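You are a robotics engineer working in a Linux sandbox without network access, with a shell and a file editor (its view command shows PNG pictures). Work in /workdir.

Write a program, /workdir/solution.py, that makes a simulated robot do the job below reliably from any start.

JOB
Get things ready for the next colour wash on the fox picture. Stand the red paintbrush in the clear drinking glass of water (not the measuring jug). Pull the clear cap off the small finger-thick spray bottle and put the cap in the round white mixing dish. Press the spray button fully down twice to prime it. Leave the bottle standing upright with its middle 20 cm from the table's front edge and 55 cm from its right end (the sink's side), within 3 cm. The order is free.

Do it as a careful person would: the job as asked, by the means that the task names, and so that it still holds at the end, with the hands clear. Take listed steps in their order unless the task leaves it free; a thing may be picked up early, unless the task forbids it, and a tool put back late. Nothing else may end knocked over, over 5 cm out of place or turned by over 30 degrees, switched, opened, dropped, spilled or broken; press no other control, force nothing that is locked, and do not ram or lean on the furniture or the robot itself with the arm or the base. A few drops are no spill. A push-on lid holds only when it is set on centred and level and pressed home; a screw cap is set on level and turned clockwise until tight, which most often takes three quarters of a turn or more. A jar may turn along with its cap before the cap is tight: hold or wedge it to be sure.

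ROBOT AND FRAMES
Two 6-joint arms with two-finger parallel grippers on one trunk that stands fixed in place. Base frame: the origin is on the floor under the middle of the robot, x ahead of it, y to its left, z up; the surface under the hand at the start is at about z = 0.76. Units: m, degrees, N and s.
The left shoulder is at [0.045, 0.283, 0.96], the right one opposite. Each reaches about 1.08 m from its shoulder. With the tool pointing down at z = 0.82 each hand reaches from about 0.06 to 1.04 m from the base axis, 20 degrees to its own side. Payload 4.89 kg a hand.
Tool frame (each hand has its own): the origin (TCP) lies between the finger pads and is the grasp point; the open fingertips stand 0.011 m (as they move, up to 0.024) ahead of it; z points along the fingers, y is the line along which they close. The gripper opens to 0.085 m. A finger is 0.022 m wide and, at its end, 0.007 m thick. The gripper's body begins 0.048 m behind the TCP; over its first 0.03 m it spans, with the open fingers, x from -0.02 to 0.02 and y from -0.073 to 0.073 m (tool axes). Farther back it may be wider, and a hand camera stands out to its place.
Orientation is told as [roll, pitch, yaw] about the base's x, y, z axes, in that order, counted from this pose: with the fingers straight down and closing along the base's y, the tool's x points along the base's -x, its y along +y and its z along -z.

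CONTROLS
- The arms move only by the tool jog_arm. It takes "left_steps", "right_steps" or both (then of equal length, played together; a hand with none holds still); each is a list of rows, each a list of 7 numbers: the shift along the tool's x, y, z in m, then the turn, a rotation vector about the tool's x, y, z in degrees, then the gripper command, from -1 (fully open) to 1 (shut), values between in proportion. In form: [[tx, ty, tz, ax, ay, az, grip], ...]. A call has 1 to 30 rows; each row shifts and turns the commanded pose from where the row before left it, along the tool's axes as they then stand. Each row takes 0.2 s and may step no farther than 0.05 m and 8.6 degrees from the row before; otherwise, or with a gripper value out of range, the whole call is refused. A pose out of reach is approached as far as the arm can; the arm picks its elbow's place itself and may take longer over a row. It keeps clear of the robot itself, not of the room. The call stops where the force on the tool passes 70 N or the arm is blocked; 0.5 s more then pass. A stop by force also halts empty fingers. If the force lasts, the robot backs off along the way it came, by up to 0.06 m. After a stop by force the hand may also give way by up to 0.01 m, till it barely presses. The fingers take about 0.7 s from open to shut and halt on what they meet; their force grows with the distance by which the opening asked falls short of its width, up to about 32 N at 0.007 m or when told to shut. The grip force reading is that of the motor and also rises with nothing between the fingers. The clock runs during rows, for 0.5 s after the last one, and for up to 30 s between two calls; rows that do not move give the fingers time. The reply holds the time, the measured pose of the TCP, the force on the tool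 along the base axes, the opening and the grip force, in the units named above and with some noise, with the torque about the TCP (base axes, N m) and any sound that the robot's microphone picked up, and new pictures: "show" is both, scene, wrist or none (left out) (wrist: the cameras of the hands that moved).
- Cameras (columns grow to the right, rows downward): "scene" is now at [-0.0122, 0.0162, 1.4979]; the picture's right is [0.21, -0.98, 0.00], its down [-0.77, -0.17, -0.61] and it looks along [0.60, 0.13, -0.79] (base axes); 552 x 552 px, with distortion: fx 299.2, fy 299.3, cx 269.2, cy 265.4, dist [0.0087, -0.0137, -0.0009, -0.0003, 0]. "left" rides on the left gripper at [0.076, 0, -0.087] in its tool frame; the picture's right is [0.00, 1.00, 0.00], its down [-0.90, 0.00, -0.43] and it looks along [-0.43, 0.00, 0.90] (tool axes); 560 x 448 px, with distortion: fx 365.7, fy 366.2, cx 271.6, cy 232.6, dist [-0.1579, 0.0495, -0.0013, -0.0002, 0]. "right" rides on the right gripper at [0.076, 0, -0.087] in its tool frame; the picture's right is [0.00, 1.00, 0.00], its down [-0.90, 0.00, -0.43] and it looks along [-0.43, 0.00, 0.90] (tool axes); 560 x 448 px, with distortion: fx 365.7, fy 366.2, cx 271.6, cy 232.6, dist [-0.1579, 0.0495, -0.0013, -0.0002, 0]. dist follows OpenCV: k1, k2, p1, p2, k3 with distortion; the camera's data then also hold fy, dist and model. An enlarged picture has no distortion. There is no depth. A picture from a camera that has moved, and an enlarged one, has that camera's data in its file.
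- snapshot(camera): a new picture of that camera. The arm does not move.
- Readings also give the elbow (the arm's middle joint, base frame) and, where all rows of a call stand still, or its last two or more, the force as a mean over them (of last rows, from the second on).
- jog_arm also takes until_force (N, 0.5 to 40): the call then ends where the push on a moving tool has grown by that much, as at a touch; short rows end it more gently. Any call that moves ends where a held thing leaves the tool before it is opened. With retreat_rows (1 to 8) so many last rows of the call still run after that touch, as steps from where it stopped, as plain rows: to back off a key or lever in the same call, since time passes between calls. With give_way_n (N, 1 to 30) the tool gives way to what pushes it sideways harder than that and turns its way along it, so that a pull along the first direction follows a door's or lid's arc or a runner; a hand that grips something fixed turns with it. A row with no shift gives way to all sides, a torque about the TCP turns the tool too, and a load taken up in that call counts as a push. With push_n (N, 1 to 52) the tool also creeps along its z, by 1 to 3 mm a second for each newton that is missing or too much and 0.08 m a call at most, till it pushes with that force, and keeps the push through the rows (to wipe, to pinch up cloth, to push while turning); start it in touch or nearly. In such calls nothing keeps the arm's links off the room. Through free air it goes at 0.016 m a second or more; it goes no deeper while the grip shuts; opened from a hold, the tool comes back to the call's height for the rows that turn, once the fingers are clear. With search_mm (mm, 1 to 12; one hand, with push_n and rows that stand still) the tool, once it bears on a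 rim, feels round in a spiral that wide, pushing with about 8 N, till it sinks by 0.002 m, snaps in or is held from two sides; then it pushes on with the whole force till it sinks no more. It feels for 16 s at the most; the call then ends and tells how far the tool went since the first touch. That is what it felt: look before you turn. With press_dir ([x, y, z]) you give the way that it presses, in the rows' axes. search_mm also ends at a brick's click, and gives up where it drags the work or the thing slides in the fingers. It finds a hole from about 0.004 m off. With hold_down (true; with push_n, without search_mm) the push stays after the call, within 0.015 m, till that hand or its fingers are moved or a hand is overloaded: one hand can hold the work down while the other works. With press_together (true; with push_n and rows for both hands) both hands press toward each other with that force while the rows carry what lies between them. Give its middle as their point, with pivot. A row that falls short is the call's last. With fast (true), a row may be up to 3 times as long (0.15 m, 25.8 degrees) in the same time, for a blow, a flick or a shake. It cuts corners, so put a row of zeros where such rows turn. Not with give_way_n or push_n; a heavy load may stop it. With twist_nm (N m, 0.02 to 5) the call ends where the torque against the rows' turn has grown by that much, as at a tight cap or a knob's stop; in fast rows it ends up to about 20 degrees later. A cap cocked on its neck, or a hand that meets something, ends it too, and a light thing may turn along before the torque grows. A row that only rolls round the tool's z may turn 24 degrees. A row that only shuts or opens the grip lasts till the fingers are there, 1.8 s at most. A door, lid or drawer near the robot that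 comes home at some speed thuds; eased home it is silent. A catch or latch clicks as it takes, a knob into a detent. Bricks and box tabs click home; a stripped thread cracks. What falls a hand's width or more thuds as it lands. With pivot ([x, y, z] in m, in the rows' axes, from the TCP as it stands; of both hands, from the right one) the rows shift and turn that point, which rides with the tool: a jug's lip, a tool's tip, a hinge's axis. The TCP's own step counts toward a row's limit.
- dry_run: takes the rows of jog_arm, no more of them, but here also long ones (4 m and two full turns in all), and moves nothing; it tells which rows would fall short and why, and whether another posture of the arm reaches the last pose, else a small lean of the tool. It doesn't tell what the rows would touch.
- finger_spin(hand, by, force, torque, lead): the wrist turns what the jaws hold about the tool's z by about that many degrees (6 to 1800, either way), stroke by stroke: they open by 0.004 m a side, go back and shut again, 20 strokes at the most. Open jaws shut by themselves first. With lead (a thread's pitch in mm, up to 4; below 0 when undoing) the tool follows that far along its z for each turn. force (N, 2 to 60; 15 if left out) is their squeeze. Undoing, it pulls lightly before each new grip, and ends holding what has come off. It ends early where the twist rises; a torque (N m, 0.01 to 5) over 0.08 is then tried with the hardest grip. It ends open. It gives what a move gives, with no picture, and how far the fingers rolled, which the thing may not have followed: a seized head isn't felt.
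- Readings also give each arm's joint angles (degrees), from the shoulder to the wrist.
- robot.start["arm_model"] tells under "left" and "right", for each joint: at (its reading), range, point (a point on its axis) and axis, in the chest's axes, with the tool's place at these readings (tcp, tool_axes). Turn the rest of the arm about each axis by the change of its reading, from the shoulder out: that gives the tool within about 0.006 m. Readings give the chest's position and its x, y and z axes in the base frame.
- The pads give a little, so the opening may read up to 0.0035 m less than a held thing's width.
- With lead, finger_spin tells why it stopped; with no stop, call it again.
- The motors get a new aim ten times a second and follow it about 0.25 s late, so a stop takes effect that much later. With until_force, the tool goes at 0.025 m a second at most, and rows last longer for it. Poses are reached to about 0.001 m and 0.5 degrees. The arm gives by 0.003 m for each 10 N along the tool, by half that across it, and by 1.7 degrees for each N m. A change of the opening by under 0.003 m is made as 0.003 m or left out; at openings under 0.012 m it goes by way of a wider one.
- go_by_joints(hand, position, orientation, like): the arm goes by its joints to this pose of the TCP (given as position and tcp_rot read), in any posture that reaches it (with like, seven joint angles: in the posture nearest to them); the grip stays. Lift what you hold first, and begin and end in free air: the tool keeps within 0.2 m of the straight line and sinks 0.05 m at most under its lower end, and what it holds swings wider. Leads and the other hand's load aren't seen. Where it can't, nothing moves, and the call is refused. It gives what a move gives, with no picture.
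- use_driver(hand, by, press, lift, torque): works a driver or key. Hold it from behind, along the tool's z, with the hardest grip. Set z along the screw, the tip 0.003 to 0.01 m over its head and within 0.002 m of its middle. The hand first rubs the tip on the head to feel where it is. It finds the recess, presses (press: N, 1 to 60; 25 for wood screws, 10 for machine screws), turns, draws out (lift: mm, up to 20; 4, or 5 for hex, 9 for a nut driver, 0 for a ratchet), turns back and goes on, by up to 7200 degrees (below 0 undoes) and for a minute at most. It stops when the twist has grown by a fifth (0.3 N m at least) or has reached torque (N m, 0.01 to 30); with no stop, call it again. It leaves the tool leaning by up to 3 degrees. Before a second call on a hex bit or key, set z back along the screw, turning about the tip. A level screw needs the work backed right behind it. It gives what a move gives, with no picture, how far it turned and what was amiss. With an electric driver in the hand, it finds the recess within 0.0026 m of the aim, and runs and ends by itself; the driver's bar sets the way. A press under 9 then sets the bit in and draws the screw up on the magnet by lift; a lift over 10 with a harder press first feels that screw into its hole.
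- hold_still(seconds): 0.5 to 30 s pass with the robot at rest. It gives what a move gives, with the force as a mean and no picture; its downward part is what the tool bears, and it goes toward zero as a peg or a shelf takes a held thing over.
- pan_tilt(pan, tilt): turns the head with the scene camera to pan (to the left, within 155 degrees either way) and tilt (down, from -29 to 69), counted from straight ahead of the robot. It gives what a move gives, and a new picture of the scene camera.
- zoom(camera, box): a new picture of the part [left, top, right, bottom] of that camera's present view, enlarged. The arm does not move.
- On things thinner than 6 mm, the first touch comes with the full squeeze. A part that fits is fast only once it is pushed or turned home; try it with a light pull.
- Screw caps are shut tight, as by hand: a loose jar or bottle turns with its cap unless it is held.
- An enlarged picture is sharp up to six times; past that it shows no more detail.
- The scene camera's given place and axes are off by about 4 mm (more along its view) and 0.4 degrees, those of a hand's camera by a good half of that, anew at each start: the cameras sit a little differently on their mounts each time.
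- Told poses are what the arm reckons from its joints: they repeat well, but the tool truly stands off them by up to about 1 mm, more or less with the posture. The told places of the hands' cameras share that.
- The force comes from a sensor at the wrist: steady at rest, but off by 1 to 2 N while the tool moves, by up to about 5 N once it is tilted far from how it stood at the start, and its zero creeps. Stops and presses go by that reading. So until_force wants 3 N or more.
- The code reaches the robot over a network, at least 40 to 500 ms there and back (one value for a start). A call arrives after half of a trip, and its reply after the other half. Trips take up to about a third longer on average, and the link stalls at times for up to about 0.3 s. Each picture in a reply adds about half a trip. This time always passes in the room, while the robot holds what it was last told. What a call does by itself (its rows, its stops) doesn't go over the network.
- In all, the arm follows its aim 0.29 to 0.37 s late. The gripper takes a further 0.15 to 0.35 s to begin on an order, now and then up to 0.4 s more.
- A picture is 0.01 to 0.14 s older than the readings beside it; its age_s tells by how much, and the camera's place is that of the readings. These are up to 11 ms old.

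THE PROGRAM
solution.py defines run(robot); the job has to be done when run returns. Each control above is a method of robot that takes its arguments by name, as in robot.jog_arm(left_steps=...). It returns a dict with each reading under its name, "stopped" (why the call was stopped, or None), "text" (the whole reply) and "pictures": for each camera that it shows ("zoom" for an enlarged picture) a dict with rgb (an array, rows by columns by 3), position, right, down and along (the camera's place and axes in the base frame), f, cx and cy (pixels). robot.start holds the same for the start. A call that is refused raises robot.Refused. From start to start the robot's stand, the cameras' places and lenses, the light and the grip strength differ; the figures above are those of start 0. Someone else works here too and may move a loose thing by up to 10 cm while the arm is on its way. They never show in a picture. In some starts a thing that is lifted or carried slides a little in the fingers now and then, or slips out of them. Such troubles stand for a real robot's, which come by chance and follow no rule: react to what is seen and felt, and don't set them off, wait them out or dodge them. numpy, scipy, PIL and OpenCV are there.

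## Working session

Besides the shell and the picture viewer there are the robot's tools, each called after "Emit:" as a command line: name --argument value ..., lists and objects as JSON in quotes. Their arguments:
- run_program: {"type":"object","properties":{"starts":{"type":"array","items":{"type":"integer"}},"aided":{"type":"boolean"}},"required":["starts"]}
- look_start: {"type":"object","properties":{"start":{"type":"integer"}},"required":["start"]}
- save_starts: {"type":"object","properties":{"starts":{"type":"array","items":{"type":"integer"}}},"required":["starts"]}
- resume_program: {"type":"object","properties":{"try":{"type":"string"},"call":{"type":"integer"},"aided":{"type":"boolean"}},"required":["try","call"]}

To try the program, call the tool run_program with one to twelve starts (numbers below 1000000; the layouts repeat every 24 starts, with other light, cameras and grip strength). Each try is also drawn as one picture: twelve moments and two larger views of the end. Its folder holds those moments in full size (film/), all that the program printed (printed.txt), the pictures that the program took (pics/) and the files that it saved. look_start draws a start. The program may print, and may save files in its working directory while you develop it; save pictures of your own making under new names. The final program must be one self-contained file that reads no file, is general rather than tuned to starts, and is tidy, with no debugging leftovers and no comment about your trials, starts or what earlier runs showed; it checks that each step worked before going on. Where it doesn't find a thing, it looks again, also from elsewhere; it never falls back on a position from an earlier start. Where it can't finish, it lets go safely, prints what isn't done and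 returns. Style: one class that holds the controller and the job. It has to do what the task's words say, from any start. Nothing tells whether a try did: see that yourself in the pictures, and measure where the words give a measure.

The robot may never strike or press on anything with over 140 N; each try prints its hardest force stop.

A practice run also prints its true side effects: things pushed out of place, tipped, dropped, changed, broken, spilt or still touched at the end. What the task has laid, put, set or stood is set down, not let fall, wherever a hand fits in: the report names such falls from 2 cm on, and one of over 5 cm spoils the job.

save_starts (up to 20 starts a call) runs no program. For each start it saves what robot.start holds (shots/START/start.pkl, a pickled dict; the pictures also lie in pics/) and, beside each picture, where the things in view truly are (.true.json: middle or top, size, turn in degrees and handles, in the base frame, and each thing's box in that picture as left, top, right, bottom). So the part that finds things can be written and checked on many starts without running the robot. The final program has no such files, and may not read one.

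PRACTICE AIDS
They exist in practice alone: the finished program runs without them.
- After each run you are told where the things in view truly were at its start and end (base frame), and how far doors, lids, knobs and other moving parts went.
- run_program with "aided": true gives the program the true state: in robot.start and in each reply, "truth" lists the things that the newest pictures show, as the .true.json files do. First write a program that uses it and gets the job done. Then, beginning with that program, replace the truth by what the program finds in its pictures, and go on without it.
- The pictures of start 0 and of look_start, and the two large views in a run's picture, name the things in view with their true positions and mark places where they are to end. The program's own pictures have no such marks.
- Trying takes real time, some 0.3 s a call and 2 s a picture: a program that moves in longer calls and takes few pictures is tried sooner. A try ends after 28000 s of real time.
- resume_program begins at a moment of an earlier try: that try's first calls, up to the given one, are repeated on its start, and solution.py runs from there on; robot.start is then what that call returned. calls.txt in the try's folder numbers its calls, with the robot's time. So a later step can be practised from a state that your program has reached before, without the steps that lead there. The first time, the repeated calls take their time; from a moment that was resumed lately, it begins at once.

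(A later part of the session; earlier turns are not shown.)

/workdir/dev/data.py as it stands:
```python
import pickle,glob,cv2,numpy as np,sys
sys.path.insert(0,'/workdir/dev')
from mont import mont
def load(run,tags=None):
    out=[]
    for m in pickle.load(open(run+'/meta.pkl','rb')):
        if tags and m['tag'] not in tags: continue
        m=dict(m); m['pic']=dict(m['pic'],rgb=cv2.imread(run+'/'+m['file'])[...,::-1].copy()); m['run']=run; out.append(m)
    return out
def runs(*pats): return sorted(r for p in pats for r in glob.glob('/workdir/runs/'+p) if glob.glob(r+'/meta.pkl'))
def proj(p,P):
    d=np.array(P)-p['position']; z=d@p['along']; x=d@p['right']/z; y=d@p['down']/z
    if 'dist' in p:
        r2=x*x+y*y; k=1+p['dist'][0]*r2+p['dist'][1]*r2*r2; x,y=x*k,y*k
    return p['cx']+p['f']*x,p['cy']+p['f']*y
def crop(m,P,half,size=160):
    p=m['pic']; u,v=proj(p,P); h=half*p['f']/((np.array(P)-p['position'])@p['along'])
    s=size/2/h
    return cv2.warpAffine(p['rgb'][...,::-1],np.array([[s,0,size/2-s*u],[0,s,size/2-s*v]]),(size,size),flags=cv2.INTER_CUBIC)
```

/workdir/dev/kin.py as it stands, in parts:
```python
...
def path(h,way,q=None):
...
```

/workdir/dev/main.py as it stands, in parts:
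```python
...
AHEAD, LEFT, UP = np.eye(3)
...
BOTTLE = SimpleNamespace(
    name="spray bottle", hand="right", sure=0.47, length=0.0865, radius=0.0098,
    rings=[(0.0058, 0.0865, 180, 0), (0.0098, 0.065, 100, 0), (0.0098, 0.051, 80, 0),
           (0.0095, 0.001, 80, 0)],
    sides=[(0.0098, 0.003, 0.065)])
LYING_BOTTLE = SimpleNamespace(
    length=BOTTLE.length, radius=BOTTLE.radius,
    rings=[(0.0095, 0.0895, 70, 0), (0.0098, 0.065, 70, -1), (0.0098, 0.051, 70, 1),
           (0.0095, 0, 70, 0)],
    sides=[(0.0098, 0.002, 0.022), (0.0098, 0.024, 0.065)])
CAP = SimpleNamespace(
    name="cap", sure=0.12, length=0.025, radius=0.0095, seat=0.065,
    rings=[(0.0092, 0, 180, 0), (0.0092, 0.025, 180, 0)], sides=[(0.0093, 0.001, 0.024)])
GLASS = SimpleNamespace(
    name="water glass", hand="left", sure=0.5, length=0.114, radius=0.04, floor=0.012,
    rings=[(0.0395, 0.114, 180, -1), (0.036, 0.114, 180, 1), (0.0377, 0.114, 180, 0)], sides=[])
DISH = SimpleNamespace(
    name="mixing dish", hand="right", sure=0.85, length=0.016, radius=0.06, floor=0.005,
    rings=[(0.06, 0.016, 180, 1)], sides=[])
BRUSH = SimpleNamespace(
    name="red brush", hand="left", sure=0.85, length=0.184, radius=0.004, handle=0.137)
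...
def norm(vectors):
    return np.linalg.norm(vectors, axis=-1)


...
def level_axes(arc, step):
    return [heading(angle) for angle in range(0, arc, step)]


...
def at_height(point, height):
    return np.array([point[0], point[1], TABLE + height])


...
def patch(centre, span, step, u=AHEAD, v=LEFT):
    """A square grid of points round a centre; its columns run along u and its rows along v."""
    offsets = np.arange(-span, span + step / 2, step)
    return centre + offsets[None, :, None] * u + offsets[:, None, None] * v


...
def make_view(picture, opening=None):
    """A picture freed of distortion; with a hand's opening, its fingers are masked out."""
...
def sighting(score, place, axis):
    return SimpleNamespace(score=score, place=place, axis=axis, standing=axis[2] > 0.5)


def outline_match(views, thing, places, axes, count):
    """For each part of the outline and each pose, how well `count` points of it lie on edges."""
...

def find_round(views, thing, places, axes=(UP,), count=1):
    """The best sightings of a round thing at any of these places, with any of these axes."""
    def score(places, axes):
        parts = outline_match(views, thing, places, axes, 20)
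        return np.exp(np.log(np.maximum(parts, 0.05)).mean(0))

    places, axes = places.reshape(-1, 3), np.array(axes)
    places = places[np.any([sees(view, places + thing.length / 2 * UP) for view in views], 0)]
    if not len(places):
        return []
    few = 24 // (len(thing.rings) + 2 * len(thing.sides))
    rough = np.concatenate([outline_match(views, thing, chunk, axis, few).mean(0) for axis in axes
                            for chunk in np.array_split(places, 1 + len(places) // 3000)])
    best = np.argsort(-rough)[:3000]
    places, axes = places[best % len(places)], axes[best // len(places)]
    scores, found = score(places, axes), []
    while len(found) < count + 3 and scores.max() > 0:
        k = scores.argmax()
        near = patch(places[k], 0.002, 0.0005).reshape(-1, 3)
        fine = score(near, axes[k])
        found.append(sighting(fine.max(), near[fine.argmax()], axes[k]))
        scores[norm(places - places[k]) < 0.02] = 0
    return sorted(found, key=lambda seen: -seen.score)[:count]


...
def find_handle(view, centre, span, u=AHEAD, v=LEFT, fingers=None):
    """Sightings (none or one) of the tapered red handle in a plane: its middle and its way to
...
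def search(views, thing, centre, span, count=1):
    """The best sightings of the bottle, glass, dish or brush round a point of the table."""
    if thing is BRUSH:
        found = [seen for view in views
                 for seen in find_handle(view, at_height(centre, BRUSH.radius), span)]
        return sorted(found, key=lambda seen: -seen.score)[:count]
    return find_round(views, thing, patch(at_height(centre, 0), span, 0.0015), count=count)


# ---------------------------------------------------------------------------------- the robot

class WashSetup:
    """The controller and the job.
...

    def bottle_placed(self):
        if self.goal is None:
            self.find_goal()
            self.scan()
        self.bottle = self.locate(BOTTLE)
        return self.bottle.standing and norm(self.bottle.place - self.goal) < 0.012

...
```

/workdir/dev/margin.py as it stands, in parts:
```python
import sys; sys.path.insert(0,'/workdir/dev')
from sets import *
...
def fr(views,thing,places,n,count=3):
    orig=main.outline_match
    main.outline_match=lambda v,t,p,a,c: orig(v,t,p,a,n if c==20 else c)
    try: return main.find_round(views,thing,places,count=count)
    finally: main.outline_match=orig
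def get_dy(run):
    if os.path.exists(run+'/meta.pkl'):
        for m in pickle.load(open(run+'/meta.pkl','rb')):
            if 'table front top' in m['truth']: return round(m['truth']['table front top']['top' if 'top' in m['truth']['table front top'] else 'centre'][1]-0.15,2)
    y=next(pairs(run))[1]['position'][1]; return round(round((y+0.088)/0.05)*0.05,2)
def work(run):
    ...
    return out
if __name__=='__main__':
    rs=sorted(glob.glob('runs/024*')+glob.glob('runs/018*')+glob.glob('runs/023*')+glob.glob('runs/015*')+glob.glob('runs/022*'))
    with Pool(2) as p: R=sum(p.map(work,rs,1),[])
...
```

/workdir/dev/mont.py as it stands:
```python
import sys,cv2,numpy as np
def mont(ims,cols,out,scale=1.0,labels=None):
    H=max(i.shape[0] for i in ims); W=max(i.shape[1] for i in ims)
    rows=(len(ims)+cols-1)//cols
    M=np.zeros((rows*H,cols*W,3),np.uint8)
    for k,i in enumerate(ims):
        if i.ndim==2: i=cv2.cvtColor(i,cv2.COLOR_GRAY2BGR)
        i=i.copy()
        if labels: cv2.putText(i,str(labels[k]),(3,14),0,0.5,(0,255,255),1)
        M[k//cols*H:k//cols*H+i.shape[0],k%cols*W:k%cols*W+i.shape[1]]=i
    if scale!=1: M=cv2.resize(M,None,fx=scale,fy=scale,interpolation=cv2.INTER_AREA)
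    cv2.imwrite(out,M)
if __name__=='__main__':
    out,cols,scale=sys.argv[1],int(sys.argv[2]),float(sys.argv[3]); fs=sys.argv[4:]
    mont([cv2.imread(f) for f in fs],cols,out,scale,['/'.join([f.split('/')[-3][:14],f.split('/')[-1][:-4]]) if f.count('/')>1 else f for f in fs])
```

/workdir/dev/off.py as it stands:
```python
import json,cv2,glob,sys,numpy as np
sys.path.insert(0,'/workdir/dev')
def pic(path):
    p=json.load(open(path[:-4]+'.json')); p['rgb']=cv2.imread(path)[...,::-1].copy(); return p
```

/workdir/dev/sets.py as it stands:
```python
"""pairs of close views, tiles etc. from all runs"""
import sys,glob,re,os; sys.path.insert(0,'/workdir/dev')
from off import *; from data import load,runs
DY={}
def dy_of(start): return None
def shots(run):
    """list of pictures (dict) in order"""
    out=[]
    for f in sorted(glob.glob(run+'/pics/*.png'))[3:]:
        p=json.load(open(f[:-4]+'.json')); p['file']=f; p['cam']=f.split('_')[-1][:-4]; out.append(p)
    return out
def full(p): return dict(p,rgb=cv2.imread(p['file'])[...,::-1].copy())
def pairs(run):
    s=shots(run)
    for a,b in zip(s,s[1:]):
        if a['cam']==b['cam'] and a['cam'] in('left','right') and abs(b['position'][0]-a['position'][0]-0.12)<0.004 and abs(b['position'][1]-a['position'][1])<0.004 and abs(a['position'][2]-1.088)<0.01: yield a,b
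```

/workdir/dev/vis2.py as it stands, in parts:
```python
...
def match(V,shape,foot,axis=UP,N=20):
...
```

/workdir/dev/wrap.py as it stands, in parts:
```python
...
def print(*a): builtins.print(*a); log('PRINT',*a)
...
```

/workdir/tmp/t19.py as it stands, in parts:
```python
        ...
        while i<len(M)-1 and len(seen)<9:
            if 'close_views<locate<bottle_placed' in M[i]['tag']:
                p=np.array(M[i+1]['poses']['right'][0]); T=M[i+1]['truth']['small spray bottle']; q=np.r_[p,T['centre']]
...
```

```bash
cd /workdir && python3 - <<'EOF'
import pickle,numpy as np
R=pickle.load(open('tmp/margin.pkl','rb'))
for th in('mixing dish','water glass','spray bottle'):
    r=[x for x in R if x['thing']==th]
    print(th,len(r))
    for n in(20,40,64):
        tr=sorted([(round(x['res'][n][0],2),x['file'].split('/')[1][-8:]+'/'+x['file'][-13:-10]) for x in r if x['off']<0.04])
        fa=sorted([(round(x['res'][n][1][0],2),x['res'][n][1][1],x['dy'],x['file'].split('/')[1][-8:]) for x in r],reverse=True)
        print(' ',n,'true',len(tr),tr[:9],'med',tr[len(tr)//2][0]); print('     false',fa[:6],'med',fa[len(fa)//2][0])
EOF
```

```text
mixing dish 335
  20 true 76 [(0, '_start39/379'), (0.74, 'start100/072'), (0.75, 'start100/058'), (0.78, 'start100/152'), (0.8, 'start111/116'), (0.83, '_start41/151'), (0.84, '_start41/127'), (0.87, '_start41/078'), (0.88, '_start41/134')] med 0.98
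     false [(0.98, [0.77, -0.43], -0.1, '_start39'), (0.62, [0.6, -0.41], -0.1, 'start100'), (0.61, [0.61, -0.4], -0.1, 'start100'), (0.6, [0.88, -0.12], -0.1, '_start37'), (0.6, [0.85, 0.06], -0.05, '_start44'), (0.59, [0.89, -0.12], -0.1, 'start109')] med 0.49
  40 true 76 [(0, '_start39/379'), (0.72, 'start100/152'), (0.74, 'start100/058'), (0.75, 'start100/072'), (0.85, '_start41/127'), (0.85, '_start41/134'), (0.87, '_start41/151'), (0.88, '_start41/078'), (0.89, 'start111/116')] med 0.99
     false [(0.98, [0.77, -0.43], -0.1, '_start39'), (0.51, [0.7, 0.06], -0.1, '_start28'), (0.5, [0.8, -0.38], -0.05, 'start110'), (0.5, [0.8, -0.43], -0.1, 'start111'), (0.5, [0.7, 0.16], 0.0, 'start102'), (0.5, [0.7, 0.16], 0.0, 'start102')] med 0.39
  64 true 76 [(0, '_start39/379'), (0.67, 'start100/152'), (0.7, 'start100/058'), (0.7, 'start100/072'), (0.83, '_start41/127'), (0.84, 'start111/116'), (0.87, '_start41/078'), (0.87, 'start111/057'), (0.88, 'start103/117')] med 0.98
     false [(0.98, [0.77, -0.43], -0.1, '_start39'), (0.48, [0.7, 0.16], 0.0, 'start102'), (0.48, [0.7, 0.16], 0.0, 'start102'), (0.48, [0.7, 0.07], -0.1, 'start105'), (0.47, [0.7, 0.12], -0.05, '_start26'), (0.47, [0.7, 0.11], -0.05, '_start40')] med 0.35
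water glass 335
  20 true 56 [(0.44, 'start110//17'), (0.45, 'start110//17'), (0.52, 'start110//20'), (0.59, 'start110//14'), (0.63, '_start27//16'), (0.66, '_start29//16'), (0.69, '_start29//13'), (0.69, '_start43//18'), (0.71, '_start27//13')] med 0.82
     false [(0.35, [0.81, 0.04], 0.0, 'start102'), (0.34, [0.85, 0.01], -0.1, '_start43'), (0.33, [0.86, 0.06], -0.1, '_start41'), (0.33, [0.86, -0.04], -0.1, '_start28'), (0.33, [0.84, 0.01], -0.1, '_start28'), (0.33, [0.47, -0.08], -0.1, '_start37')] med 0.27
  40 true 56 [(0.45, 'start110//20'), (0.49, 'start110//17'), (0.51, 'start110//17'), (0.59, 'start110//14'), (0.66, '_start27//16'), (0.67, '_start29//16'), (0.69, '_start29//13'), (0.7, '_start27//13'), (0.7, '_start43//22')] med 0.82
     false [(0.3, [0.73, -0.49], -0.1, 'start100'), (0.29, [0.79, 0.13], -0.1, '_start41'), (0.29, [0.74, -0.39], -0.05, '_start42'), (0.29, [0.73, -0.49], -0.1, 'start100'), (0.29, [0.73, -0.49], -0.1, 'start100'), (0.28, [0.73, -0.49], -0.1, 'start100')] med 0.22
  64 true 56 [(0.45, 'start110//17'), (0.48, 'start110//17'), (0.5, 'start110//20'), (0.53, 'start110//14'), (0.65, '_start29//16'), (0.67, '_start27//16'), (0.68, '_start29//13'), (0.71, '_start43//22'), (0.73, '_start27//13')] med 0.81
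     false [(0.28, [0.72, -0.18], -0.05, '_start44'), (0.27, [0.73, -0.49], -0.1, 'start100'), (0.26, [0.74, -0.39], -0.05, '_start42'), (0.26, [0.74, -0.44], -0.1, '_start37'), (0.26, [0.73, -0.49], -0.1, 'start100'), (0.26, [0.73, -0.49], -0.1, 'start100')] med 0.2
spray bottle 335
  20 true 130 [(0, '_start37/047'), (0, '_start38/046'), (0.45, 'start101/083'), (0.48, '_start42/102'), (0.48, 'start100/043'), (0.5, 'start100/020'), (0.51, '_start37/088'), (0.52, 'start101/044'), (0.52, 'start101/099')] med 0.64
     false [(0.46, [0.73, -0.18], -0.05, '_start26'), (0.44, [0.74, -0.23], -0.1, 'start103'), (0.44, [0.73, -0.23], -0.1, '_start37'), (0.43, [0.74, -0.23], -0.1, '_start41'), (0.43, [0.62, -0.46], -0.1, 'start107'), (0.42, [0.74, -0.18], -0.05, '_start26')] med 0.34
  40 true 130 [(0, '_start37/047'), (0, '_start38/046'), (0.45, 'start101/083'), (0.47, '_start42/102'), (0.47, 'start100/043'), (0.51, '_start37/088'), (0.51, 'start100/020'), (0.51, 'start101/044'), (0.52, 'start101/099')] med 0.64
     false [(0.45, [0.73, -0.18], -0.05, '_start26'), (0.43, [0.74, -0.23], -0.1, 'start103'), (0.43, [0.74, -0.23], -0.1, '_start41'), (0.43, [0.73, -0.23], -0.1, '_start37'), (0.42, [0.73, -0.18], -0.05, 'start110'), (0.42, [0.61, -0.55], -0.1, 'start100')] med 0.34
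  64 true 130 [(0, '_start37/047'), (0, '_start38/046'), (0.45, 'start101/083'), (0.47, '_start42/102'), (0.47, 'start100/043'), (0.51, '_start37/088'), (0.51, 'start100/020'), (0.52, 'start101/044'), (0.52, 'start101/099')] med 0.64
     false [(0.45, [0.74, -0.18], -0.05, '_start26'), (0.44, [0.73, -0.23], -0.1, '_start37'), (0.43, [0.74, -0.23], -0.1, 'start103'), (0.43, [0.74, -0.23], -0.1, '_start41'), (0.43, [0.42, -0.01], -0.1, '_start28'), (0.42, [0.75, -0.49], -0.1, '_start37')] med 0.34
```

```bash
cd /workdir && cat > tmp/w.py <<'EOF'
import sys; sys.path.insert(0,'dev')
from sets import *; from data import crop
from main import *
import pickle
R=pickle.load(open('tmp/margin.pkl','rb'))
rows=[]
for th,half,z,k in((BOTTLE,0.06,0.04,6),(GLASS,0.08,0.08,3)):
    r=sorted([x for x in R if x['thing']==th.name and x['off']<0.04 and x['res'][40][0]>0],key=lambda x:x['res'][40][0])[:k]
    for x in r:
        a,b=next(p for p in pairs(x['run']) if p[1]['file']==x['file'])
        v=[make_view(full(p),0.085) for p in(a,b)]
        s=search(v,th,x['c'],0.05)[0]
        one=[search([w],th,s.place,0.006)[0] for w in v]
        print(x['file'],round(s.score,2),s.place.round(4),[(round(o.score,2),((o.place-s.place)*1000).round(1)[:2]) for o in one],outline_match(v,th,s.place[None],UP,40)[:,0].round(2))
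        rows.append(np.vstack([crop(dict(pic=full(p)),s.place+z*UP,half,220) for p in(a,b)]))
cv2.imwrite('tmp/a.png',np.vstack([np.hstack(rows[:6]),np.hstack(rows[6:]+[rows[0]*0]*3)]))
EOF
python3 tmp/w.py
```

```text
runs/024_start101/pics/083_right.png 0.45 [ 0.4227 -0.0481  0.76  ] [(np.float64(0.63), array([0.5, 0. ])), (np.float64(0.36), array([-1.5,  1.5]))] [0.23 0.54 0.4  0.76 0.37 0.55]
runs/024_start100/pics/043_right.png 0.48 [ 0.4297 -0.1002  0.76  ] [(np.float64(0.64), array([-1.5, -0.5])), (np.float64(0.48), array([1., 2.]))] [0.58 0.36 0.28 0.73 0.57 0.44]
runs/023_start42/pics/102_right.png 0.48 [ 0.4211 -0.055   0.76  ] [(np.float64(0.58), array([1.5, 0. ])), (np.float64(0.5), array([-1.,  0.]))] [0.65 0.54 0.56 0.55 0.37 0.28]
runs/022_start37/pics/088_right.png 0.51 [ 0.4151 -0.1041  0.76  ] [(np.float64(0.63), array([2., 0.])), (np.float64(0.54), array([-1.5,  0. ]))] [0.5  0.58 0.5  0.59 0.39 0.48]
runs/024_start100/pics/020_right.png 0.5 [ 0.7732 -0.1319  0.76  ] [(np.float64(0.55), array([ 0. , -1.5])), (np.float64(0.57), array([1. , 2.5]))] [0.44 0.35 0.35 0.7  0.67 0.57]
runs/024_start101/pics/044_right.png 0.52 [ 0.4228 -0.0481  0.76  ] [(np.float64(0.58), array([0., 0.])), (np.float64(0.45), array([-1., -0.]))] [0.29 0.62 0.49 0.78 0.45 0.56]
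runs/024_start110/pics/203_left.png 0.52 [0.7871 0.0109 0.76  ] [(np.float64(0.81), array([ 0. , -0.5])), (np.float64(0.72), array([ 3. , -0.5]))] [0.24 0.36 0.72]
runs/024_start110/pics/179_left.png 0.44 [0.7871 0.0106 0.76  ] [(np.float64(0.75), array([-0.5, -1. ])), (np.float64(0.75), array([ 3. , -0.5]))] [0.49 0.32 0.72]
runs/024_start110/pics/170_left.png 0.45 [0.7872 0.0102 0.76  ] [(np.float64(0.71), array([-1., -1.])), (np.float64(0.74), array([3., 1.]))] [0.52 0.37 0.7 ]
```

View /workdir/tmp/a.png

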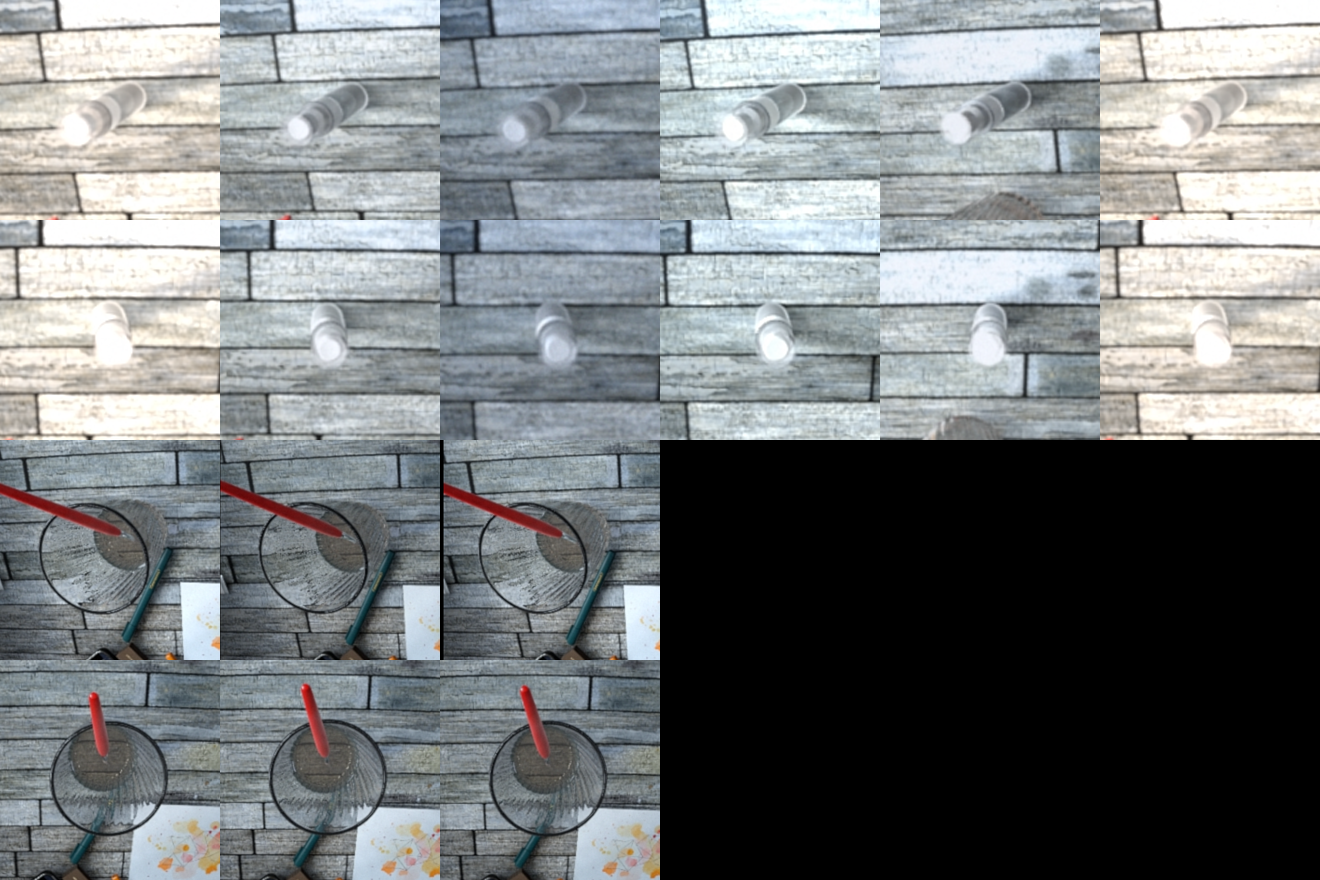

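```bash
cd /workdir && cat > dev/cands.py <<'EOF'
import sys; sys.path.insert(0,'/workdir/dev')
from margin import *
def work(run):
    out=[]; ps=list(pairs(run))
    if not ps: return out
    dy=get_dy(run)
    T={'mixing dish':[(0.75,-0.32+dy)],'water glass':[(0.79,0.061+dy)],'spray bottle':[(0.772,-0.032+dy),(0.42,dy)]}
    for a,b in ps[:14]:
        v=[make_view(full(x),0.085) for x in (a,b)]
        c=np.array([b['position'][0]-0.01,b['position'][1]+0.056,0.76]); C={}
        for th in (DISH,GLASS,BOTTLE):
            C[th.name]=[(float(s.score),s.place,min(norm(s.place[:2]-t) for t in T[th.name])<0.012) for s in fr(v,th,patch(c,0.12,0.0015),40,4)]
        out.append(dict(a=a,b=b,c=c,dy=dy,C=C))
    return out
if __name__=='__main__':
    rs=sorted(glob.glob('runs/024*')+glob.glob('runs/018*')+glob.glob('runs/023*')+glob.glob('runs/015*')+glob.glob('runs/022*'))
    with Pool(2) as p: R=sum(p.map(work,rs,1),[])
    pickle.dump(R,open('tmp/cands.pkl','wb'))
EOF
cat > dev/variants.py <<'EOF'
import sys; sys.path.insert(0,'/workdir/dev')
from margin import *
def V(th,**k): return SimpleNamespace(**{**vars(th),**k})
B=BOTTLE
VAR={'dish':(DISH,DISH),'glass':(GLASS,GLASS),'b0':(B,B),
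 'b_top+':(B,V(B,rings=[(0.0058,0.0865,180,1)]+B.rings[1:])),
 'b_both':(B,V(B,rings=[(0.0058,0.0865,180,1)]+B.rings)),
 'b_collar':(B,V(B,rings=[(0.0058,0.0865,180,0),(0.0098,0.065,100,0),(0.0098,0.051,80,1),(0.0095,0.001,80,0)])),
 'b_split':(B,V(B,sides=[(0.0098,0.003,0.034),(0.0098,0.034,0.065)])),
}
exec(open('tmp/vars.py').read()) if os.path.exists('tmp/vars.py') else None
def gm(p): return np.exp(np.log(np.maximum(p,0.05)).mean(0))
def work(x):
    v=[make_view(full(p),0.085) for p in (x['a'],x['b'])]; out=[]
    for name,(base,th) in VAR.items():
        for s,p,true in x['C'][base.name]:
            if norm(p-x['c'])>0.04 and true: continue
            near=patch(p,0.002,0.0005).reshape(-1,3)
            P=[outline_match([w],th,near,UP,40) for w in v]
            one=[gm(q) for q in P]
            out.append((name,true,x['b']['file'][5:-10].replace('/pics',''),p[:2].round(2).tolist(),dict(joint=gm((P[0]+P[1])/2).max(),mean=np.mean([o.max() for o in one]),
                 parts=gm(np.mean([q[:,o.argmax()] for q,o in zip(P,one)],0)))))
    return out
if __name__=='__main__':
    R=pickle.load(open('tmp/cands.pkl','rb'))
    with Pool(2) as p: O=sum(p.map(work,R,4),[])
    for name in VAR:
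        for how in('joint','mean','parts'):
            t=sorted((round(float(o[4][how]),2),o[2][4:]) for o in O if o[0]==name and o[1]); f=sorted(((round(float(o[4][how]),2),o[3]) for o in O if o[0]==name and not o[1] and o[4][how]<0.9),reverse=True)
            print(name,how,'T',[a for a,_ in t[:8]],t[0][1],'med',t[len(t)//2][0],'| F',[a for a,_ in f[:8]],f[0][1])
EOF
export OMP_NUM_THREADS=1 OPENBLAS_NUM_THREADS=1; time timeout 400 python3 dev/cands.py; time timeout 170 python3 dev/variants.py
```

```text
dish joint T [0.73, 0.74, 0.75, 0.85, 0.85, 0.87, 0.88, 0.89] start100/152 med 0.99 | F [0.52, 0.5, 0.5, 0.5, 0.5, 0.49, 0.49, 0.49] [0.7, 0.06]
dish mean T [0.79, 0.8, 0.81, 0.95, 0.95, 0.96, 0.96, 0.97] start100/152 med 0.99 | F [0.54, 0.53, 0.53, 0.53, 0.53, 0.52, 0.52, 0.52] [0.7, 0.16]
dish parts T [0.79, 0.8, 0.81, 0.95, 0.95, 0.96, 0.96, 0.97] start100/152 med 0.99 | F [0.54, 0.53, 0.53, 0.53, 0.53, 0.52, 0.52, 0.52] [0.7, 0.16]
glass joint T [0.45, 0.49, 0.51, 0.59, 0.66, 0.67, 0.69, 0.7] start110/20 med 0.82 | F [0.29, 0.29, 0.27, 0.27, 0.27, 0.27, 0.26, 0.26] [0.74, -0.39]
glass mean T [0.66, 0.67, 0.71, 0.72, 0.75, 0.75, 0.76, 0.77] start110/20 med 0.87 | F [0.32, 0.31, 0.3, 0.3, 0.3, 0.3, 0.3, 0.3] [0.74, -0.39]
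glass parts T [0.67, 0.68, 0.71, 0.72, 0.76, 0.76, 0.76, 0.77] start110/17 med 0.87 | F [0.33, 0.31, 0.31, 0.31, 0.3, 0.3, 0.3, 0.3] [0.74, -0.39]
b0 joint T [0.45, 0.47, 0.47, 0.51, 0.51, 0.51, 0.52, 0.53] start101/083 med 0.64 | F [0.43, 0.43, 0.43, 0.42, 0.42, 0.41, 0.41, 0.41] [0.74, -0.23]
b0 mean T [0.49, 0.51, 0.53, 0.53, 0.54, 0.54, 0.55, 0.56] start101/083 med 0.66 | F [0.45, 0.45, 0.44, 0.44, 0.43, 0.42, 0.42, 0.42] [0.72, -0.2]
b0 parts T [0.5, 0.52, 0.53, 0.53, 0.54, 0.55, 0.55, 0.56] start101/083 med 0.66 | F [0.48, 0.45, 0.45, 0.44, 0.44, 0.43, 0.43, 0.43] [0.62, -0.45]
b_top+ joint T [0.46, 0.48, 0.5, 0.52, 0.52, 0.53, 0.54, 0.56] start101/083 med 0.66 | F [0.51, 0.48, 0.48, 0.46, 0.46, 0.46, 0.44, 0.44] [0.56, -0.11]
b_top+ mean T [0.5, 0.52, 0.53, 0.54, 0.55, 0.56, 0.57, 0.57] start101/083 med 0.68 | F [0.48, 0.47, 0.47, 0.47, 0.47, 0.46, 0.46, 0.46] [0.56, -0.11]
b_top+ parts T [0.51, 0.52, 0.54, 0.55, 0.56, 0.57, 0.57, 0.57] start101/083 med 0.68 | F [0.5, 0.5, 0.49, 0.49, 0.48, 0.48, 0.48, 0.48] [0.56, -0.11]
b_both joint T [0.43, 0.49, 0.49, 0.51, 0.51, 0.51, 0.53, 0.55] start101/083 med 0.66 | F [0.41, 0.4, 0.39, 0.39, 0.38, 0.38, 0.37, 0.37] [0.62, -0.46]
b_both mean T [0.48, 0.49, 0.5, 0.57, 0.57, 0.57, 0.58, 0.58] start101/083 med 0.69 | F [0.41, 0.41, 0.4, 0.4, 0.4, 0.39, 0.39, 0.38] [0.62, -0.45]
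b_both parts T [0.48, 0.5, 0.51, 0.57, 0.57, 0.58, 0.58, 0.59] start101/083 med 0.69 | F [0.43, 0.43, 0.43, 0.42, 0.41, 0.41, 0.4, 0.39] [0.62, -0.45]
b_collar joint T [0.42, 0.44, 0.45, 0.49, 0.5, 0.51, 0.52, 0.53] start100/020 med 0.65 | F [0.44, 0.42, 0.42, 0.42, 0.42, 0.42, 0.42, 0.41] [0.47, -0.16]
b_collar mean T [0.47, 0.5, 0.52, 0.52, 0.55, 0.56, 0.57, 0.57] start101/083 med 0.68 | F [0.44, 0.43, 0.42, 0.42, 0.42, 0.42, 0.42, 0.42] [0.62, -0.45]
b_collar parts T [0.48, 0.51, 0.52, 0.53, 0.56, 0.57, 0.58, 0.58] start101/083 med 0.68 | F [0.45, 0.45, 0.44, 0.44, 0.44, 0.44, 0.43, 0.43] [0.62, -0.45]
b_split joint T [0.44, 0.45, 0.45, 0.49, 0.49, 0.49, 0.5, 0.5] start101/083 med 0.61 | F [0.47, 0.47, 0.47, 0.47, 0.46, 0.46, 0.46, 0.45] [0.62, -0.45]
b_split mean T [0.44, 0.46, 0.49, 0.51, 0.51, 0.51, 0.52, 0.52] start42/102 med 0.62 | F [0.5, 0.48, 0.48, 0.48, 0.47, 0.46, 0.46, 0.46] [0.62, -0.45]
b_split parts T [0.44, 0.48, 0.5, 0.51, 0.52, 0.53, 0.53, 0.53] start42/102 med 0.64 | F [0.52, 0.5, 0.5, 0.49, 0.49, 0.49, 0.48, 0.47] [0.62, -0.45]
real	3m0.882s
user	5m47.311s
sys	0m10.422s

real	0m29.839s
user	0m55.098s
sys	0m3.673s
```

```bash
cd /workdir && cp solution.py tmp/v024.py && cat > solution.py <<'EOF'
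def show(tag, r):
    t = [x for x in (r.get("truth") or []) if "button" in x["name"]]
    print(tag, r.get("t"), r.get("right_position"), r.get("right_force"), r.get("heard"), r.get("stopped"), t)
def run(robot):
    show("start", robot.start)
    print(robot.start.get("text", "")[:600])
    show("snap", robot.snapshot(camera="left"))
    show("up", robot.jog_arm(right_steps=[[0, 0, -0.005, 0, 0, 0, 1]] * 6))
    show("snap", robot.snapshot(camera="left"))
    show("down", robot.jog_arm(right_steps=[[0, 0, 0.002, 0, 0, 0, 1]] * 15))
    show("snap", robot.snapshot(camera="left"))
    show("up", robot.jog_arm(right_steps=[[0, 0, -0.005, 0, 0, 0, 1]] * 6))
EOF
```

```text
(no output)
```

Emit:
resume_program --try "runs/024_start109" --call 99 --aided true

```text
start 109: the program ran to its end; ended at 177 s after 6 calls; force stops 0; side effects: atomiser is still touched; picture: runs/025_start109/film.png
truly, at the start (base frame, m): red paintbrush middle [0.563, 0.033, 0.764], turned -57.0 degrees; water glass middle [0.79, -0.039, 0.817], turned -90.0 degrees; small spray bottle middle [0.772, -0.132, 0.798], turned -90.0 degrees; spray button middle [0.772, -0.132, 0.841], slid to -0.0 (shut 0.0, open 0.005); table front top [0.345, 0.05, 0.76], turned -90.0 degrees; blank card middle [0.585, -0.25, 0.76], turned -93.0 degrees; spray bottle cap middle [0.772, -0.132, 0.837], turned -90.0 degrees; yellow paint pan middle [0.715, -0.28, 0.766], turned -50.0 degrees; orange paint pan middle [0.715, -0.242, 0.766], turned -90.0 degrees; red paint pan middle [0.715, -0.318, 0.766], turned -10.0 degrees; paint tin middle [0.735, -0.28, 0.766], turned -90.0 degrees; blue paint pan middle [0.755, -0.28, 0.766], turned 70.0 degrees; brown paint pan middle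 [0.755, -0.242, 0.766], turned 30.0 degrees; green paint pan middle [0.755, -0.318, 0.766], turned 110.0 degrees
truly, at the end (base frame, m): red paintbrush middle [0.563, 0.033, 0.764], turned -57.0 degrees; water glass middle [0.79, -0.039, 0.817], turned -90.0 degrees; small spray bottle middle [0.416, -0.104, 0.798], turned -89.0 degrees; spray button middle [0.417, -0.104, 0.841], slid to -0.0 (shut 0.0, open 0.005); table front top [0.345, 0.05, 0.76], turned -90.0 degrees; blank card middle [0.585, -0.25, 0.76], turned -93.0 degrees; painted fox card middle [0.68, 0.07, 0.76], turned -92.0 degrees; paint tin middle [0.735, -0.28, 0.766], turned -90.0 degrees; red paint pan middle [0.715, -0.318, 0.766], turned -10.0 degrees; fineliner middle [0.787, 0.028, 0.765], turned 150.0 degrees; dark red felt pen middle [0.674, 0.204, 0.764], turned -146.0 degrees; clear ruler middle [0.612, 0.255, 0.761], turned -60.0 degrees; orange felt pen middle [0.732, 0.174, 0.764], turned 28.0 degrees; eraser middle [0.811, 0.106, 0.765], turned -52.0 degrees
truly, parts that move: spray button slides from 0 (shut) to 5 (open) mm: -0 at the start, -0 to 5 on the way, -0 at the end; fan rotor turns from 0 (shut) to 360 (open) degrees: 0 at the start, 0 to 0 on the way, 0 at the end; fan switch slides from 0 (shut) to 12 (open) mm: 0 at the start, 0 to 0 on the way, 0 at the end
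start 167.0 [0.418, -0.1085, 0.8646] [-7.3, -3.6, 40.5] click None [{'name': 'spray button', 'centre': [0.417, -0.104, 0.836], 'moves': 'slides', 'axis': [-0.02, -0.01, -1.0], 'now': 0.005, 'shut_open': [0.0, 0.005]}]
t: 167.0
left_position: [0.4167, -0.1015, 0.7927]
left_tcp_rot: [-0.2, -45.3, -89.8]
left_force: [2.1, 1.7, -0.8]
left_wrist_torque: [-0.26, 0.22, 0.19]
left_width: 0.0189
left_grip_force: 39.4
left_joint angles: [28.8, 38.9, 0.0, 122.5, 187.4, 51.5, -51.8]
left_elbow: [0.291, 0.285, 1.2911]
right_position: [0.418, -0.1085, 0.8646]
right_tcp_rot: [-0.2, -0.3, 90.1]
right_force: [-7.3, -3.6, 40.5]
right_wrist_torque: [0.04, 0.18, 0.04]
right_width: 0.0
right_grip_force: 30.0
right_joint angles: [24.5, 9.8, 0.0, 124.3, 134.4, 89.7, -65.6]
right_elbow: [0.123, -0.3838, 1.379]
right joints allow a
snap None None None None None [{'name': 'spray button', 'centre': [0.417, -0.104, 0.836], 'moves': 'slides', 'axis': [-0.02, -0.01, -1.0], 'now': 0.005, 'shut_open': [0.0, 0.005]}]
up 169.6 [0.4178, -0.1087, 0.8788] [0.0, 0.0, -0.3] None None [{'name': 'spray button', 'centre': [0.417, -0.104, 0.841], 'moves': 'slides', 'axis': [-0.01, 0.0, -1.0], 'now': -0.0, 'shut_open': [0.0, 0.005]}]
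snap None None None None None [{'name': 'spray button', 'centre': [0.417, -0.104, 0.841], 'moves': 'slides', 'axis': [-0.01, 0.0, -1.0], 'now': -0.0, 'shut_open': [0.0, 0.005]}]
down 174.1 [0.4181, -0.1085, 0.8648] [-6.4, -3.2, 40.7] click None [{'name': 'spray button', 'centre': [0.417, -0.104, 0.836], 'moves': 'slides', 'axis': [-0.02, 0.0, -1.0], 'now': 0.005, 'shut_open': [0.0, 0.005]}]
snap None None None None None [{'name': 'spray button', 'centre': [0.417, -0.104, 0.836], 'moves': 'slides', 'axis': [-0.02, 0.0, -1.0], 'now': 0.005, 'shut_open': [0.0, 0.005]}]
up 176.8 [0.4174, -0.1088, 0.8785] [-0.1, 0.1, -0.3] None None [{'name': 'spray button', 'centre': [0.417, -0.104, 0.841], 'moves': 'slides', 'axis': [-0.01, 0.0, -1.0], 'now': -0.0, 'shut_open': [0.0, 0.005]}]
```

```bash
cd /workdir && cp dev/main.py tmp/main_v024.py && python3 - <<'EOF'
s=open('dev/main.py').read()
def rep(a,b):
    global s
    assert s.count(a)==1,a
    s=s.replace(a,b)
rep('''name="spray bottle", hand="right", sure=0.47, length=0.0865, radius=0.0098,
    rings=[(0.0058, 0.0865, 180, 0), (0.0098, 0.065, 100, 0), (0.0098, 0.051, 80, 0),
           (0.0095, 0.001, 80, 0)],''','''name="spray bottle", hand="right", sure=0.45, length=0.0865, radius=0.0098,
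    rings=[(0.0058, 0.0865, 180, 1), (0.0058, 0.0865, 180, 0), (0.0098, 0.065, 100, 0),
           (0.0098, 0.051, 80, 0), (0.0095, 0.001, 80, 0)],''')
rep('hand="right", sure=0.85, length=0.016','hand="right", sure=0.66, length=0.016')
rep('''    def score(places, axes):
        parts = outline_match(views, thing, places, axes, 20)''','''    def score(views, places, axes):
        parts = outline_match(views, thing, places, axes, 40)''')
rep('scores, found = score(places, axes), []','scores, found = score(views, places, axes), []')
rep('''        fine = score(near, axes[k])
        found.append(sighting(fine.max(), near[fine.argmax()], axes[k]))
''','''        fine = score(views, near, axes[k])
        found.append(sighting(fine.max(), near[fine.argmax()], axes[k]))
        if thing is not CAP:  # each view may put it a little elsewhere
            found[-1].score = np.mean([score([view], near, axes[k]).max() for view in views])
''')
open('dev/main.py','w').write(s)
EOF
ls dev; grep -l LYING dev/*.py tmp/*.py
```

```text
base.py
cands.py
collect1.py
data.py
exp2.py
exp3.py
fault.py
kin.py
main.py
margin.py
mont.py
off.py
sets.py
summ.py
variants.py
vis0.py
vis1.py
vis2.py
wrap.py
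dev/main.py
tmp/main_v024.py
tmp/v024.py
```

```bash
cd /workdir && cat > tmp/lying.py <<'EOF'
import sys; sys.path.insert(0,'dev')
from data import *; from main import *
from multiprocessing import Pool
import random
J=[]
for r in runs('020*','021*','022*','019*'):
    M=pickle.load(open(r+'/meta.pkl','rb')); seen=set()
    for i,(a,b) in enumerate(zip(M,M[1:])):
        if 'close_views<locate' in a['tag'] and a['tag']==b['tag'] and 'bottle_placed' in a['tag'] and abs(b['pic']['position'][0]-a['pic']['position'][0]-0.12)<0.004:
            t=b['truth']['small spray bottle']; c=np.array([b['pic']['position'][0]-0.01,b['pic']['position'][1]+0.056,0.76])
            off=norm(np.array(t['centre'][:2])-c[:2]); ly=t['tilt']>60
            kind='lying' if ly and off<0.06 else 'standing' if t['tilt']<5 and off<0.06 else 'none' if off>0.2 else None
            key=(kind,round(c[0]*20),round(c[1]*20),tuple(np.round(t['centre'],2)) if kind!='none' else 0)
            if kind and key not in seen: seen.add(key); J.append((r,a,b,c,kind,t))
random.seed(0); random.shuffle(J)
J=[j for j in J if j[4]=='lying'][:40]+[j for j in J if j[4]=='none'][:50]+[j for j in J if j[4]=='standing'][:10]
def work(j):
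    r,a,b,c,kind,t=j
    v=[make_view(dict(m['pic'],rgb=cv2.imread(r+'/'+m['file'])[...,::-1].copy()),0.085) for m in(a,b)]
    s=search(v,BOTTLE,c,0.12)[0]; l=find_round(v,LYING_BOTTLE,patch(c,0.11,0.002),level_axes(360,5))[0]
    return kind,r[-11:],round(float(s.score),2),round(float(l.score),2),round(float(norm(l.place[:2]-t['centre'][:2])),3),c[:2].round(2).tolist()
with Pool(2) as p: O=p.map(work,J,1)
for k in('lying','standing','none'):
    o=[x for x in O if x[0]==k]; print(k,len(o))
    print('  standing scores',sorted(x[2] for x in o)); print('  lying scores',sorted((x[3],x[4]) if k=='lying' else x[3] for x in o))
print(sorted([x for x in O if x[0]=='none'],key=lambda x:-x[3])[:5])
EOF
export OMP_NUM_THREADS=1 OPENBLAS_NUM_THREADS=1; time timeout 570 python3 tmp/lying.py
```

```text
lying 26
  standing scores [0.26, 0.27, 0.27, 0.28, 0.29, 0.3, 0.3, 0.3, 0.31, 0.32, 0.32, 0.32, 0.33, 0.34, 0.34, 0.34, 0.35, 0.35, 0.36, 0.36, 0.36, 0.36, 0.37, 0.38, 0.38, 0.39]
  lying scores [(0.43, 0.055), (0.45, 0.003), (0.5, 0.002), (0.51, 0.002), (0.57, 0.003), (0.59, 0.002), (0.59, 0.004), (0.59, 0.004), (0.61, 0.002), (0.61, 0.004), (0.61, 0.005), (0.62, 0.004), (0.62, 0.005), (0.64, 0.004), (0.64, 0.005), (0.65, 0.003), (0.68, 0.004), (0.69, 0.004), (0.69, 0.005), (0.71, 0.002), (0.72, 0.003), (0.72, 0.004), (0.74, 0.001), (0.78, 0.004), (0.81, 0.003), (0.86, 0.002)]
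standing 10
  standing scores [0.62, 0.62, 0.65, 0.66, 0.66, 0.67, 0.69, 0.71, 0.72, 0.72]
  lying scores [0.37, 0.38, 0.39, 0.39, 0.4, 0.41, 0.41, 0.42, 0.42, 0.42]
none 50
  standing scores [0.23, 0.24, 0.26, 0.26, 0.27, 0.27, 0.27, 0.27, 0.27, 0.28, 0.28, 0.28, 0.28, 0.28, 0.28, 0.28, 0.28, 0.28, 0.29, 0.29, 0.29, 0.3, 0.3, 0.3, 0.3, 0.3, 0.31, 0.31, 0.31, 0.33, 0.33, 0.33, 0.33, 0.33, 0.33, 0.33, 0.34, 0.34, 0.35, 0.35, 0.36, 0.38, 0.38, 0.38, 0.38, 0.39, 0.4, 0.41, 0.41, 0.45]
  lying scores [0.35, 0.35, 0.36, 0.36, 0.37, 0.37, 0.37, 0.38, 0.38, 0.39, 0.4, 0.4, 0.4, 0.4, 0.41, 0.41, 0.41, 0.41, 0.41, 0.41, 0.42, 0.42, 0.42, 0.42, 0.43, 0.44, 0.44, 0.44, 0.44, 0.45, 0.45, 0.45, 0.45, 0.45, 0.46, 0.47, 0.47, 0.47, 0.48, 0.48, 0.48, 0.49, 0.5, 0.5, 0.51, 0.51, 0.51, 0.51, 0.54, 0.55]
[('none', '020_start34', 0.26, 0.55, 0.309, [0.76, -0.35]), ('none', '020_start34', 0.34, 0.54, 0.305, [0.83, -0.42]), ('none', '020_start34', 0.28, 0.51, 0.453, [0.74, -0.57]), ('none', '020_start32', 0.33, 0.51, 0.296, [0.73, -0.3]), ('none', '020_start32', 0.41, 0.51, 0.588, [0.77, -0.44])]
real	4m57.584s
user	9m40.743s
sys	0m4.955s
```

```bash
cd /workdir && python3 - <<'EOF'
s=open('dev/main.py').read()
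def rep(a,b):
    global s
    assert s.count(a)==1,a
    s=s.replace(a,b)
rep('''def find_round(views, thing, places, axes=(UP,), count=1):
    """The best sightings of a round thing at any of these places, with any of these axes."""
    def score(views, places, axes):
        parts = outline_match(views, thing, places, axes, 40)
        return np.exp(np.log(np.maximum(parts, 0.05)).mean(0))

''','''def outline_score(views, thing, places, axes):
    """For each pose, a score that is high only if all parts of the outline match."""
    parts = outline_match(views, thing, places.reshape(-1, 3), axes, 40)
    return np.exp(np.log(np.maximum(parts, 0.05)).mean(0))


def find_round(views, thing, places, axes=(UP,), count=1):
    """The best sightings of a round thing at any of these places, with any of these axes."""
''')
rep('scores, found = score(views, places, axes), []','scores, found = outline_score(views, thing, places, axes), []')
rep('''        fine = score(views, near, axes[k])
        found.append(sighting(fine.max(), near[fine.argmax()], axes[k]))
        if thing is not CAP:  # each view may put it a little elsewhere
            found[-1].score = np.mean([score([view], near, axes[k]).max() for view in views])
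''','''        fine = outline_score(views, thing, near, axes[k])
        found.append(sighting(fine.max(), near[fine.argmax()], axes[k]))
''')
rep('''                 for seen in find_handle(view, at_height(centre, BRUSH.radius), span)]
        return sorted(found, key=lambda seen: -seen.score)[:count]
    return find_round(views, thing, patch(at_height(centre, 0), span, 0.0015), count=count)
''','''                 for seen in find_handle(view, at_height(centre, BRUSH.radius), span)]
    else:
        found = find_round(views, thing, patch(at_height(centre, 0), span, 0.0015), count=count)
        for seen in found:  # the camera sits a little off, so each view may shift the outline
            near = patch(seen.place, 0.002, 0.0005)
            seen.score = np.mean([outline_score([view], thing, near, UP).max() for view in views])
    return sorted(found, key=lambda seen: -seen.score)[:count]
''')
open('dev/main.py','w').write(s)
EOF
export OMP_NUM_THREADS=1 OPENBLAS_NUM_THREADS=1; time timeout 570 python3 tmp/lying.py
```

```text
lying 26
  standing scores [0.24, 0.25, 0.26, 0.27, 0.27, 0.28, 0.28, 0.29, 0.3, 0.3, 0.31, 0.31, 0.32, 0.32, 0.33, 0.34, 0.34, 0.35, 0.35, 0.35, 0.35, 0.36, 0.36, 0.37, 0.38, 0.38]
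  lying scores [(0.42, 0.055), (0.44, 0.003), (0.46, 0.002), (0.48, 0.002), (0.51, 0.004), (0.53, 0.004), (0.54, 0.002), (0.55, 0.003), (0.59, 0.002), (0.61, 0.004), (0.61, 0.005), (0.62, 0.004), (0.63, 0.003), (0.63, 0.004), (0.63, 0.004), (0.66, 0.004), (0.66, 0.005), (0.67, 0.004), (0.68, 0.002), (0.68, 0.004), (0.68, 0.005), (0.68, 0.005), (0.72, 0.003), (0.74, 0.001), (0.8, 0.003), (0.86, 0.002)]
standing 10
  standing scores [0.62, 0.62, 0.65, 0.66, 0.66, 0.67, 0.69, 0.71, 0.72, 0.72]
  lying scores [0.36, 0.37, 0.37, 0.38, 0.39, 0.41, 0.41, 0.41, 0.41, 0.42]
none 50
  standing scores [0.23, 0.24, 0.24, 0.25, 0.25, 0.25, 0.26, 0.26, 0.26, 0.26, 0.26, 0.27, 0.27, 0.28, 0.28, 0.28, 0.28, 0.28, 0.29, 0.29, 0.29, 0.29, 0.29, 0.29, 0.29, 0.3, 0.3, 0.3, 0.31, 0.31, 0.31, 0.32, 0.33, 0.33, 0.33, 0.33, 0.33, 0.33, 0.34, 0.34, 0.35, 0.36, 0.38, 0.39, 0.4, 0.4, 0.4, 0.41, 0.41, 0.45]
  lying scores [0.34, 0.34, 0.35, 0.36, 0.36, 0.37, 0.37, 0.38, 0.39, 0.39, 0.39, 0.39, 0.39, 0.39, 0.39, 0.4, 0.4, 0.4, 0.4, 0.4, 0.4, 0.41, 0.41, 0.41, 0.41, 0.42, 0.42, 0.42, 0.43, 0.43, 0.43, 0.44, 0.44, 0.44, 0.45, 0.45, 0.45, 0.45, 0.46, 0.47, 0.47, 0.47, 0.48, 0.49, 0.49, 0.49, 0.5, 0.51, 0.52, 0.55]
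[('none', '020_start34', 0.34, 0.55, 0.305, [0.83, -0.42]), ('none', '020_start34', 0.26, 0.52, 0.309, [0.76, -0.35]), ('none', '020_start34', 0.29, 0.51, 0.453, [0.74, -0.57]), ('none', '020_start32', 0.33, 0.5, 0.591, [0.8, -0.56]), ('none', '020_start32', 0.25, 0.49, 0.299, [0.67, -0.38])]
real	4m49.705s
user	9m28.978s
sys	0m4.306s
```

```bash
cd /workdir && diff tmp/main_v024.py dev/main.py; head -c 300 solution.py
```

```text
32,34c32,34
<     name="spray bottle", hand="right", sure=0.47, length=0.0865, radius=0.0098,
<     rings=[(0.0058, 0.0865, 180, 0), (0.0098, 0.065, 100, 0), (0.0098, 0.051, 80, 0),
<            (0.0095, 0.001, 80, 0)],
---
>     name="spray bottle", hand="right", sure=0.45, length=0.0865, radius=0.0098,
>     rings=[(0.0058, 0.0865, 180, 1), (0.0058, 0.0865, 180, 0), (0.0098, 0.065, 100, 0),
>            (0.0098, 0.051, 80, 0), (0.0095, 0.001, 80, 0)],
48c48
<     name="mixing dish", hand="right", sure=0.85, length=0.016, radius=0.06, floor=0.005,
---
>     name="mixing dish", hand="right", sure=0.66, length=0.016, radius=0.06, floor=0.005,
280a281,286
> def outline_score(views, thing, places, axes):
>     """For each pose, a score that is high only if all parts of the outline match."""
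>     parts = outline_match(views, thing, places.reshape(-1, 3), axes, 40)
>     return np.exp(np.log(np.maximum(parts, 0.05)).mean(0))
> 
> 
283,286d288
<     def score(places, axes):
<         parts = outline_match(views, thing, places, axes, 20)
<         return np.exp(np.log(np.maximum(parts, 0.05)).mean(0))
< 
296c298
<     scores, found = score(places, axes), []
---
>     scores, found = outline_score(views, thing, places, axes), []
300c302
<         fine = score(near, axes[k])
---
>         fine = outline_score(views, thing, near, axes[k])
402,403c404,409
<         return sorted(found, key=lambda seen: -seen.score)[:count]
<     return find_round(views, thing, patch(at_height(centre, 0), span, 0.0015), count=count)
---
>     else:
>         found = find_round(views, thing, patch(at_height(centre, 0), span, 0.0015), count=count)
>         for seen in found:  # the camera sits a little off, so each view may shift the outline
>             near = patch(seen.place, 0.002, 0.0005)
>             seen.score = np.mean([outline_score([view], thing, near, UP).max() for view in views])
>     return sorted(found, key=lambda seen: -seen.score)[:count]
def show(tag, r):
    t = [x for x in (r.get("truth") or []) if "button" in x["name"]]
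    print(tag, r.get("t"), r.get("right_position"), r.get("right_force"), r.get("heard"), r.get("stopped"), t)
def run(robot):
    show("start", robot.start)
    print(robot.start.get("text", "")[:600])
    show("
```

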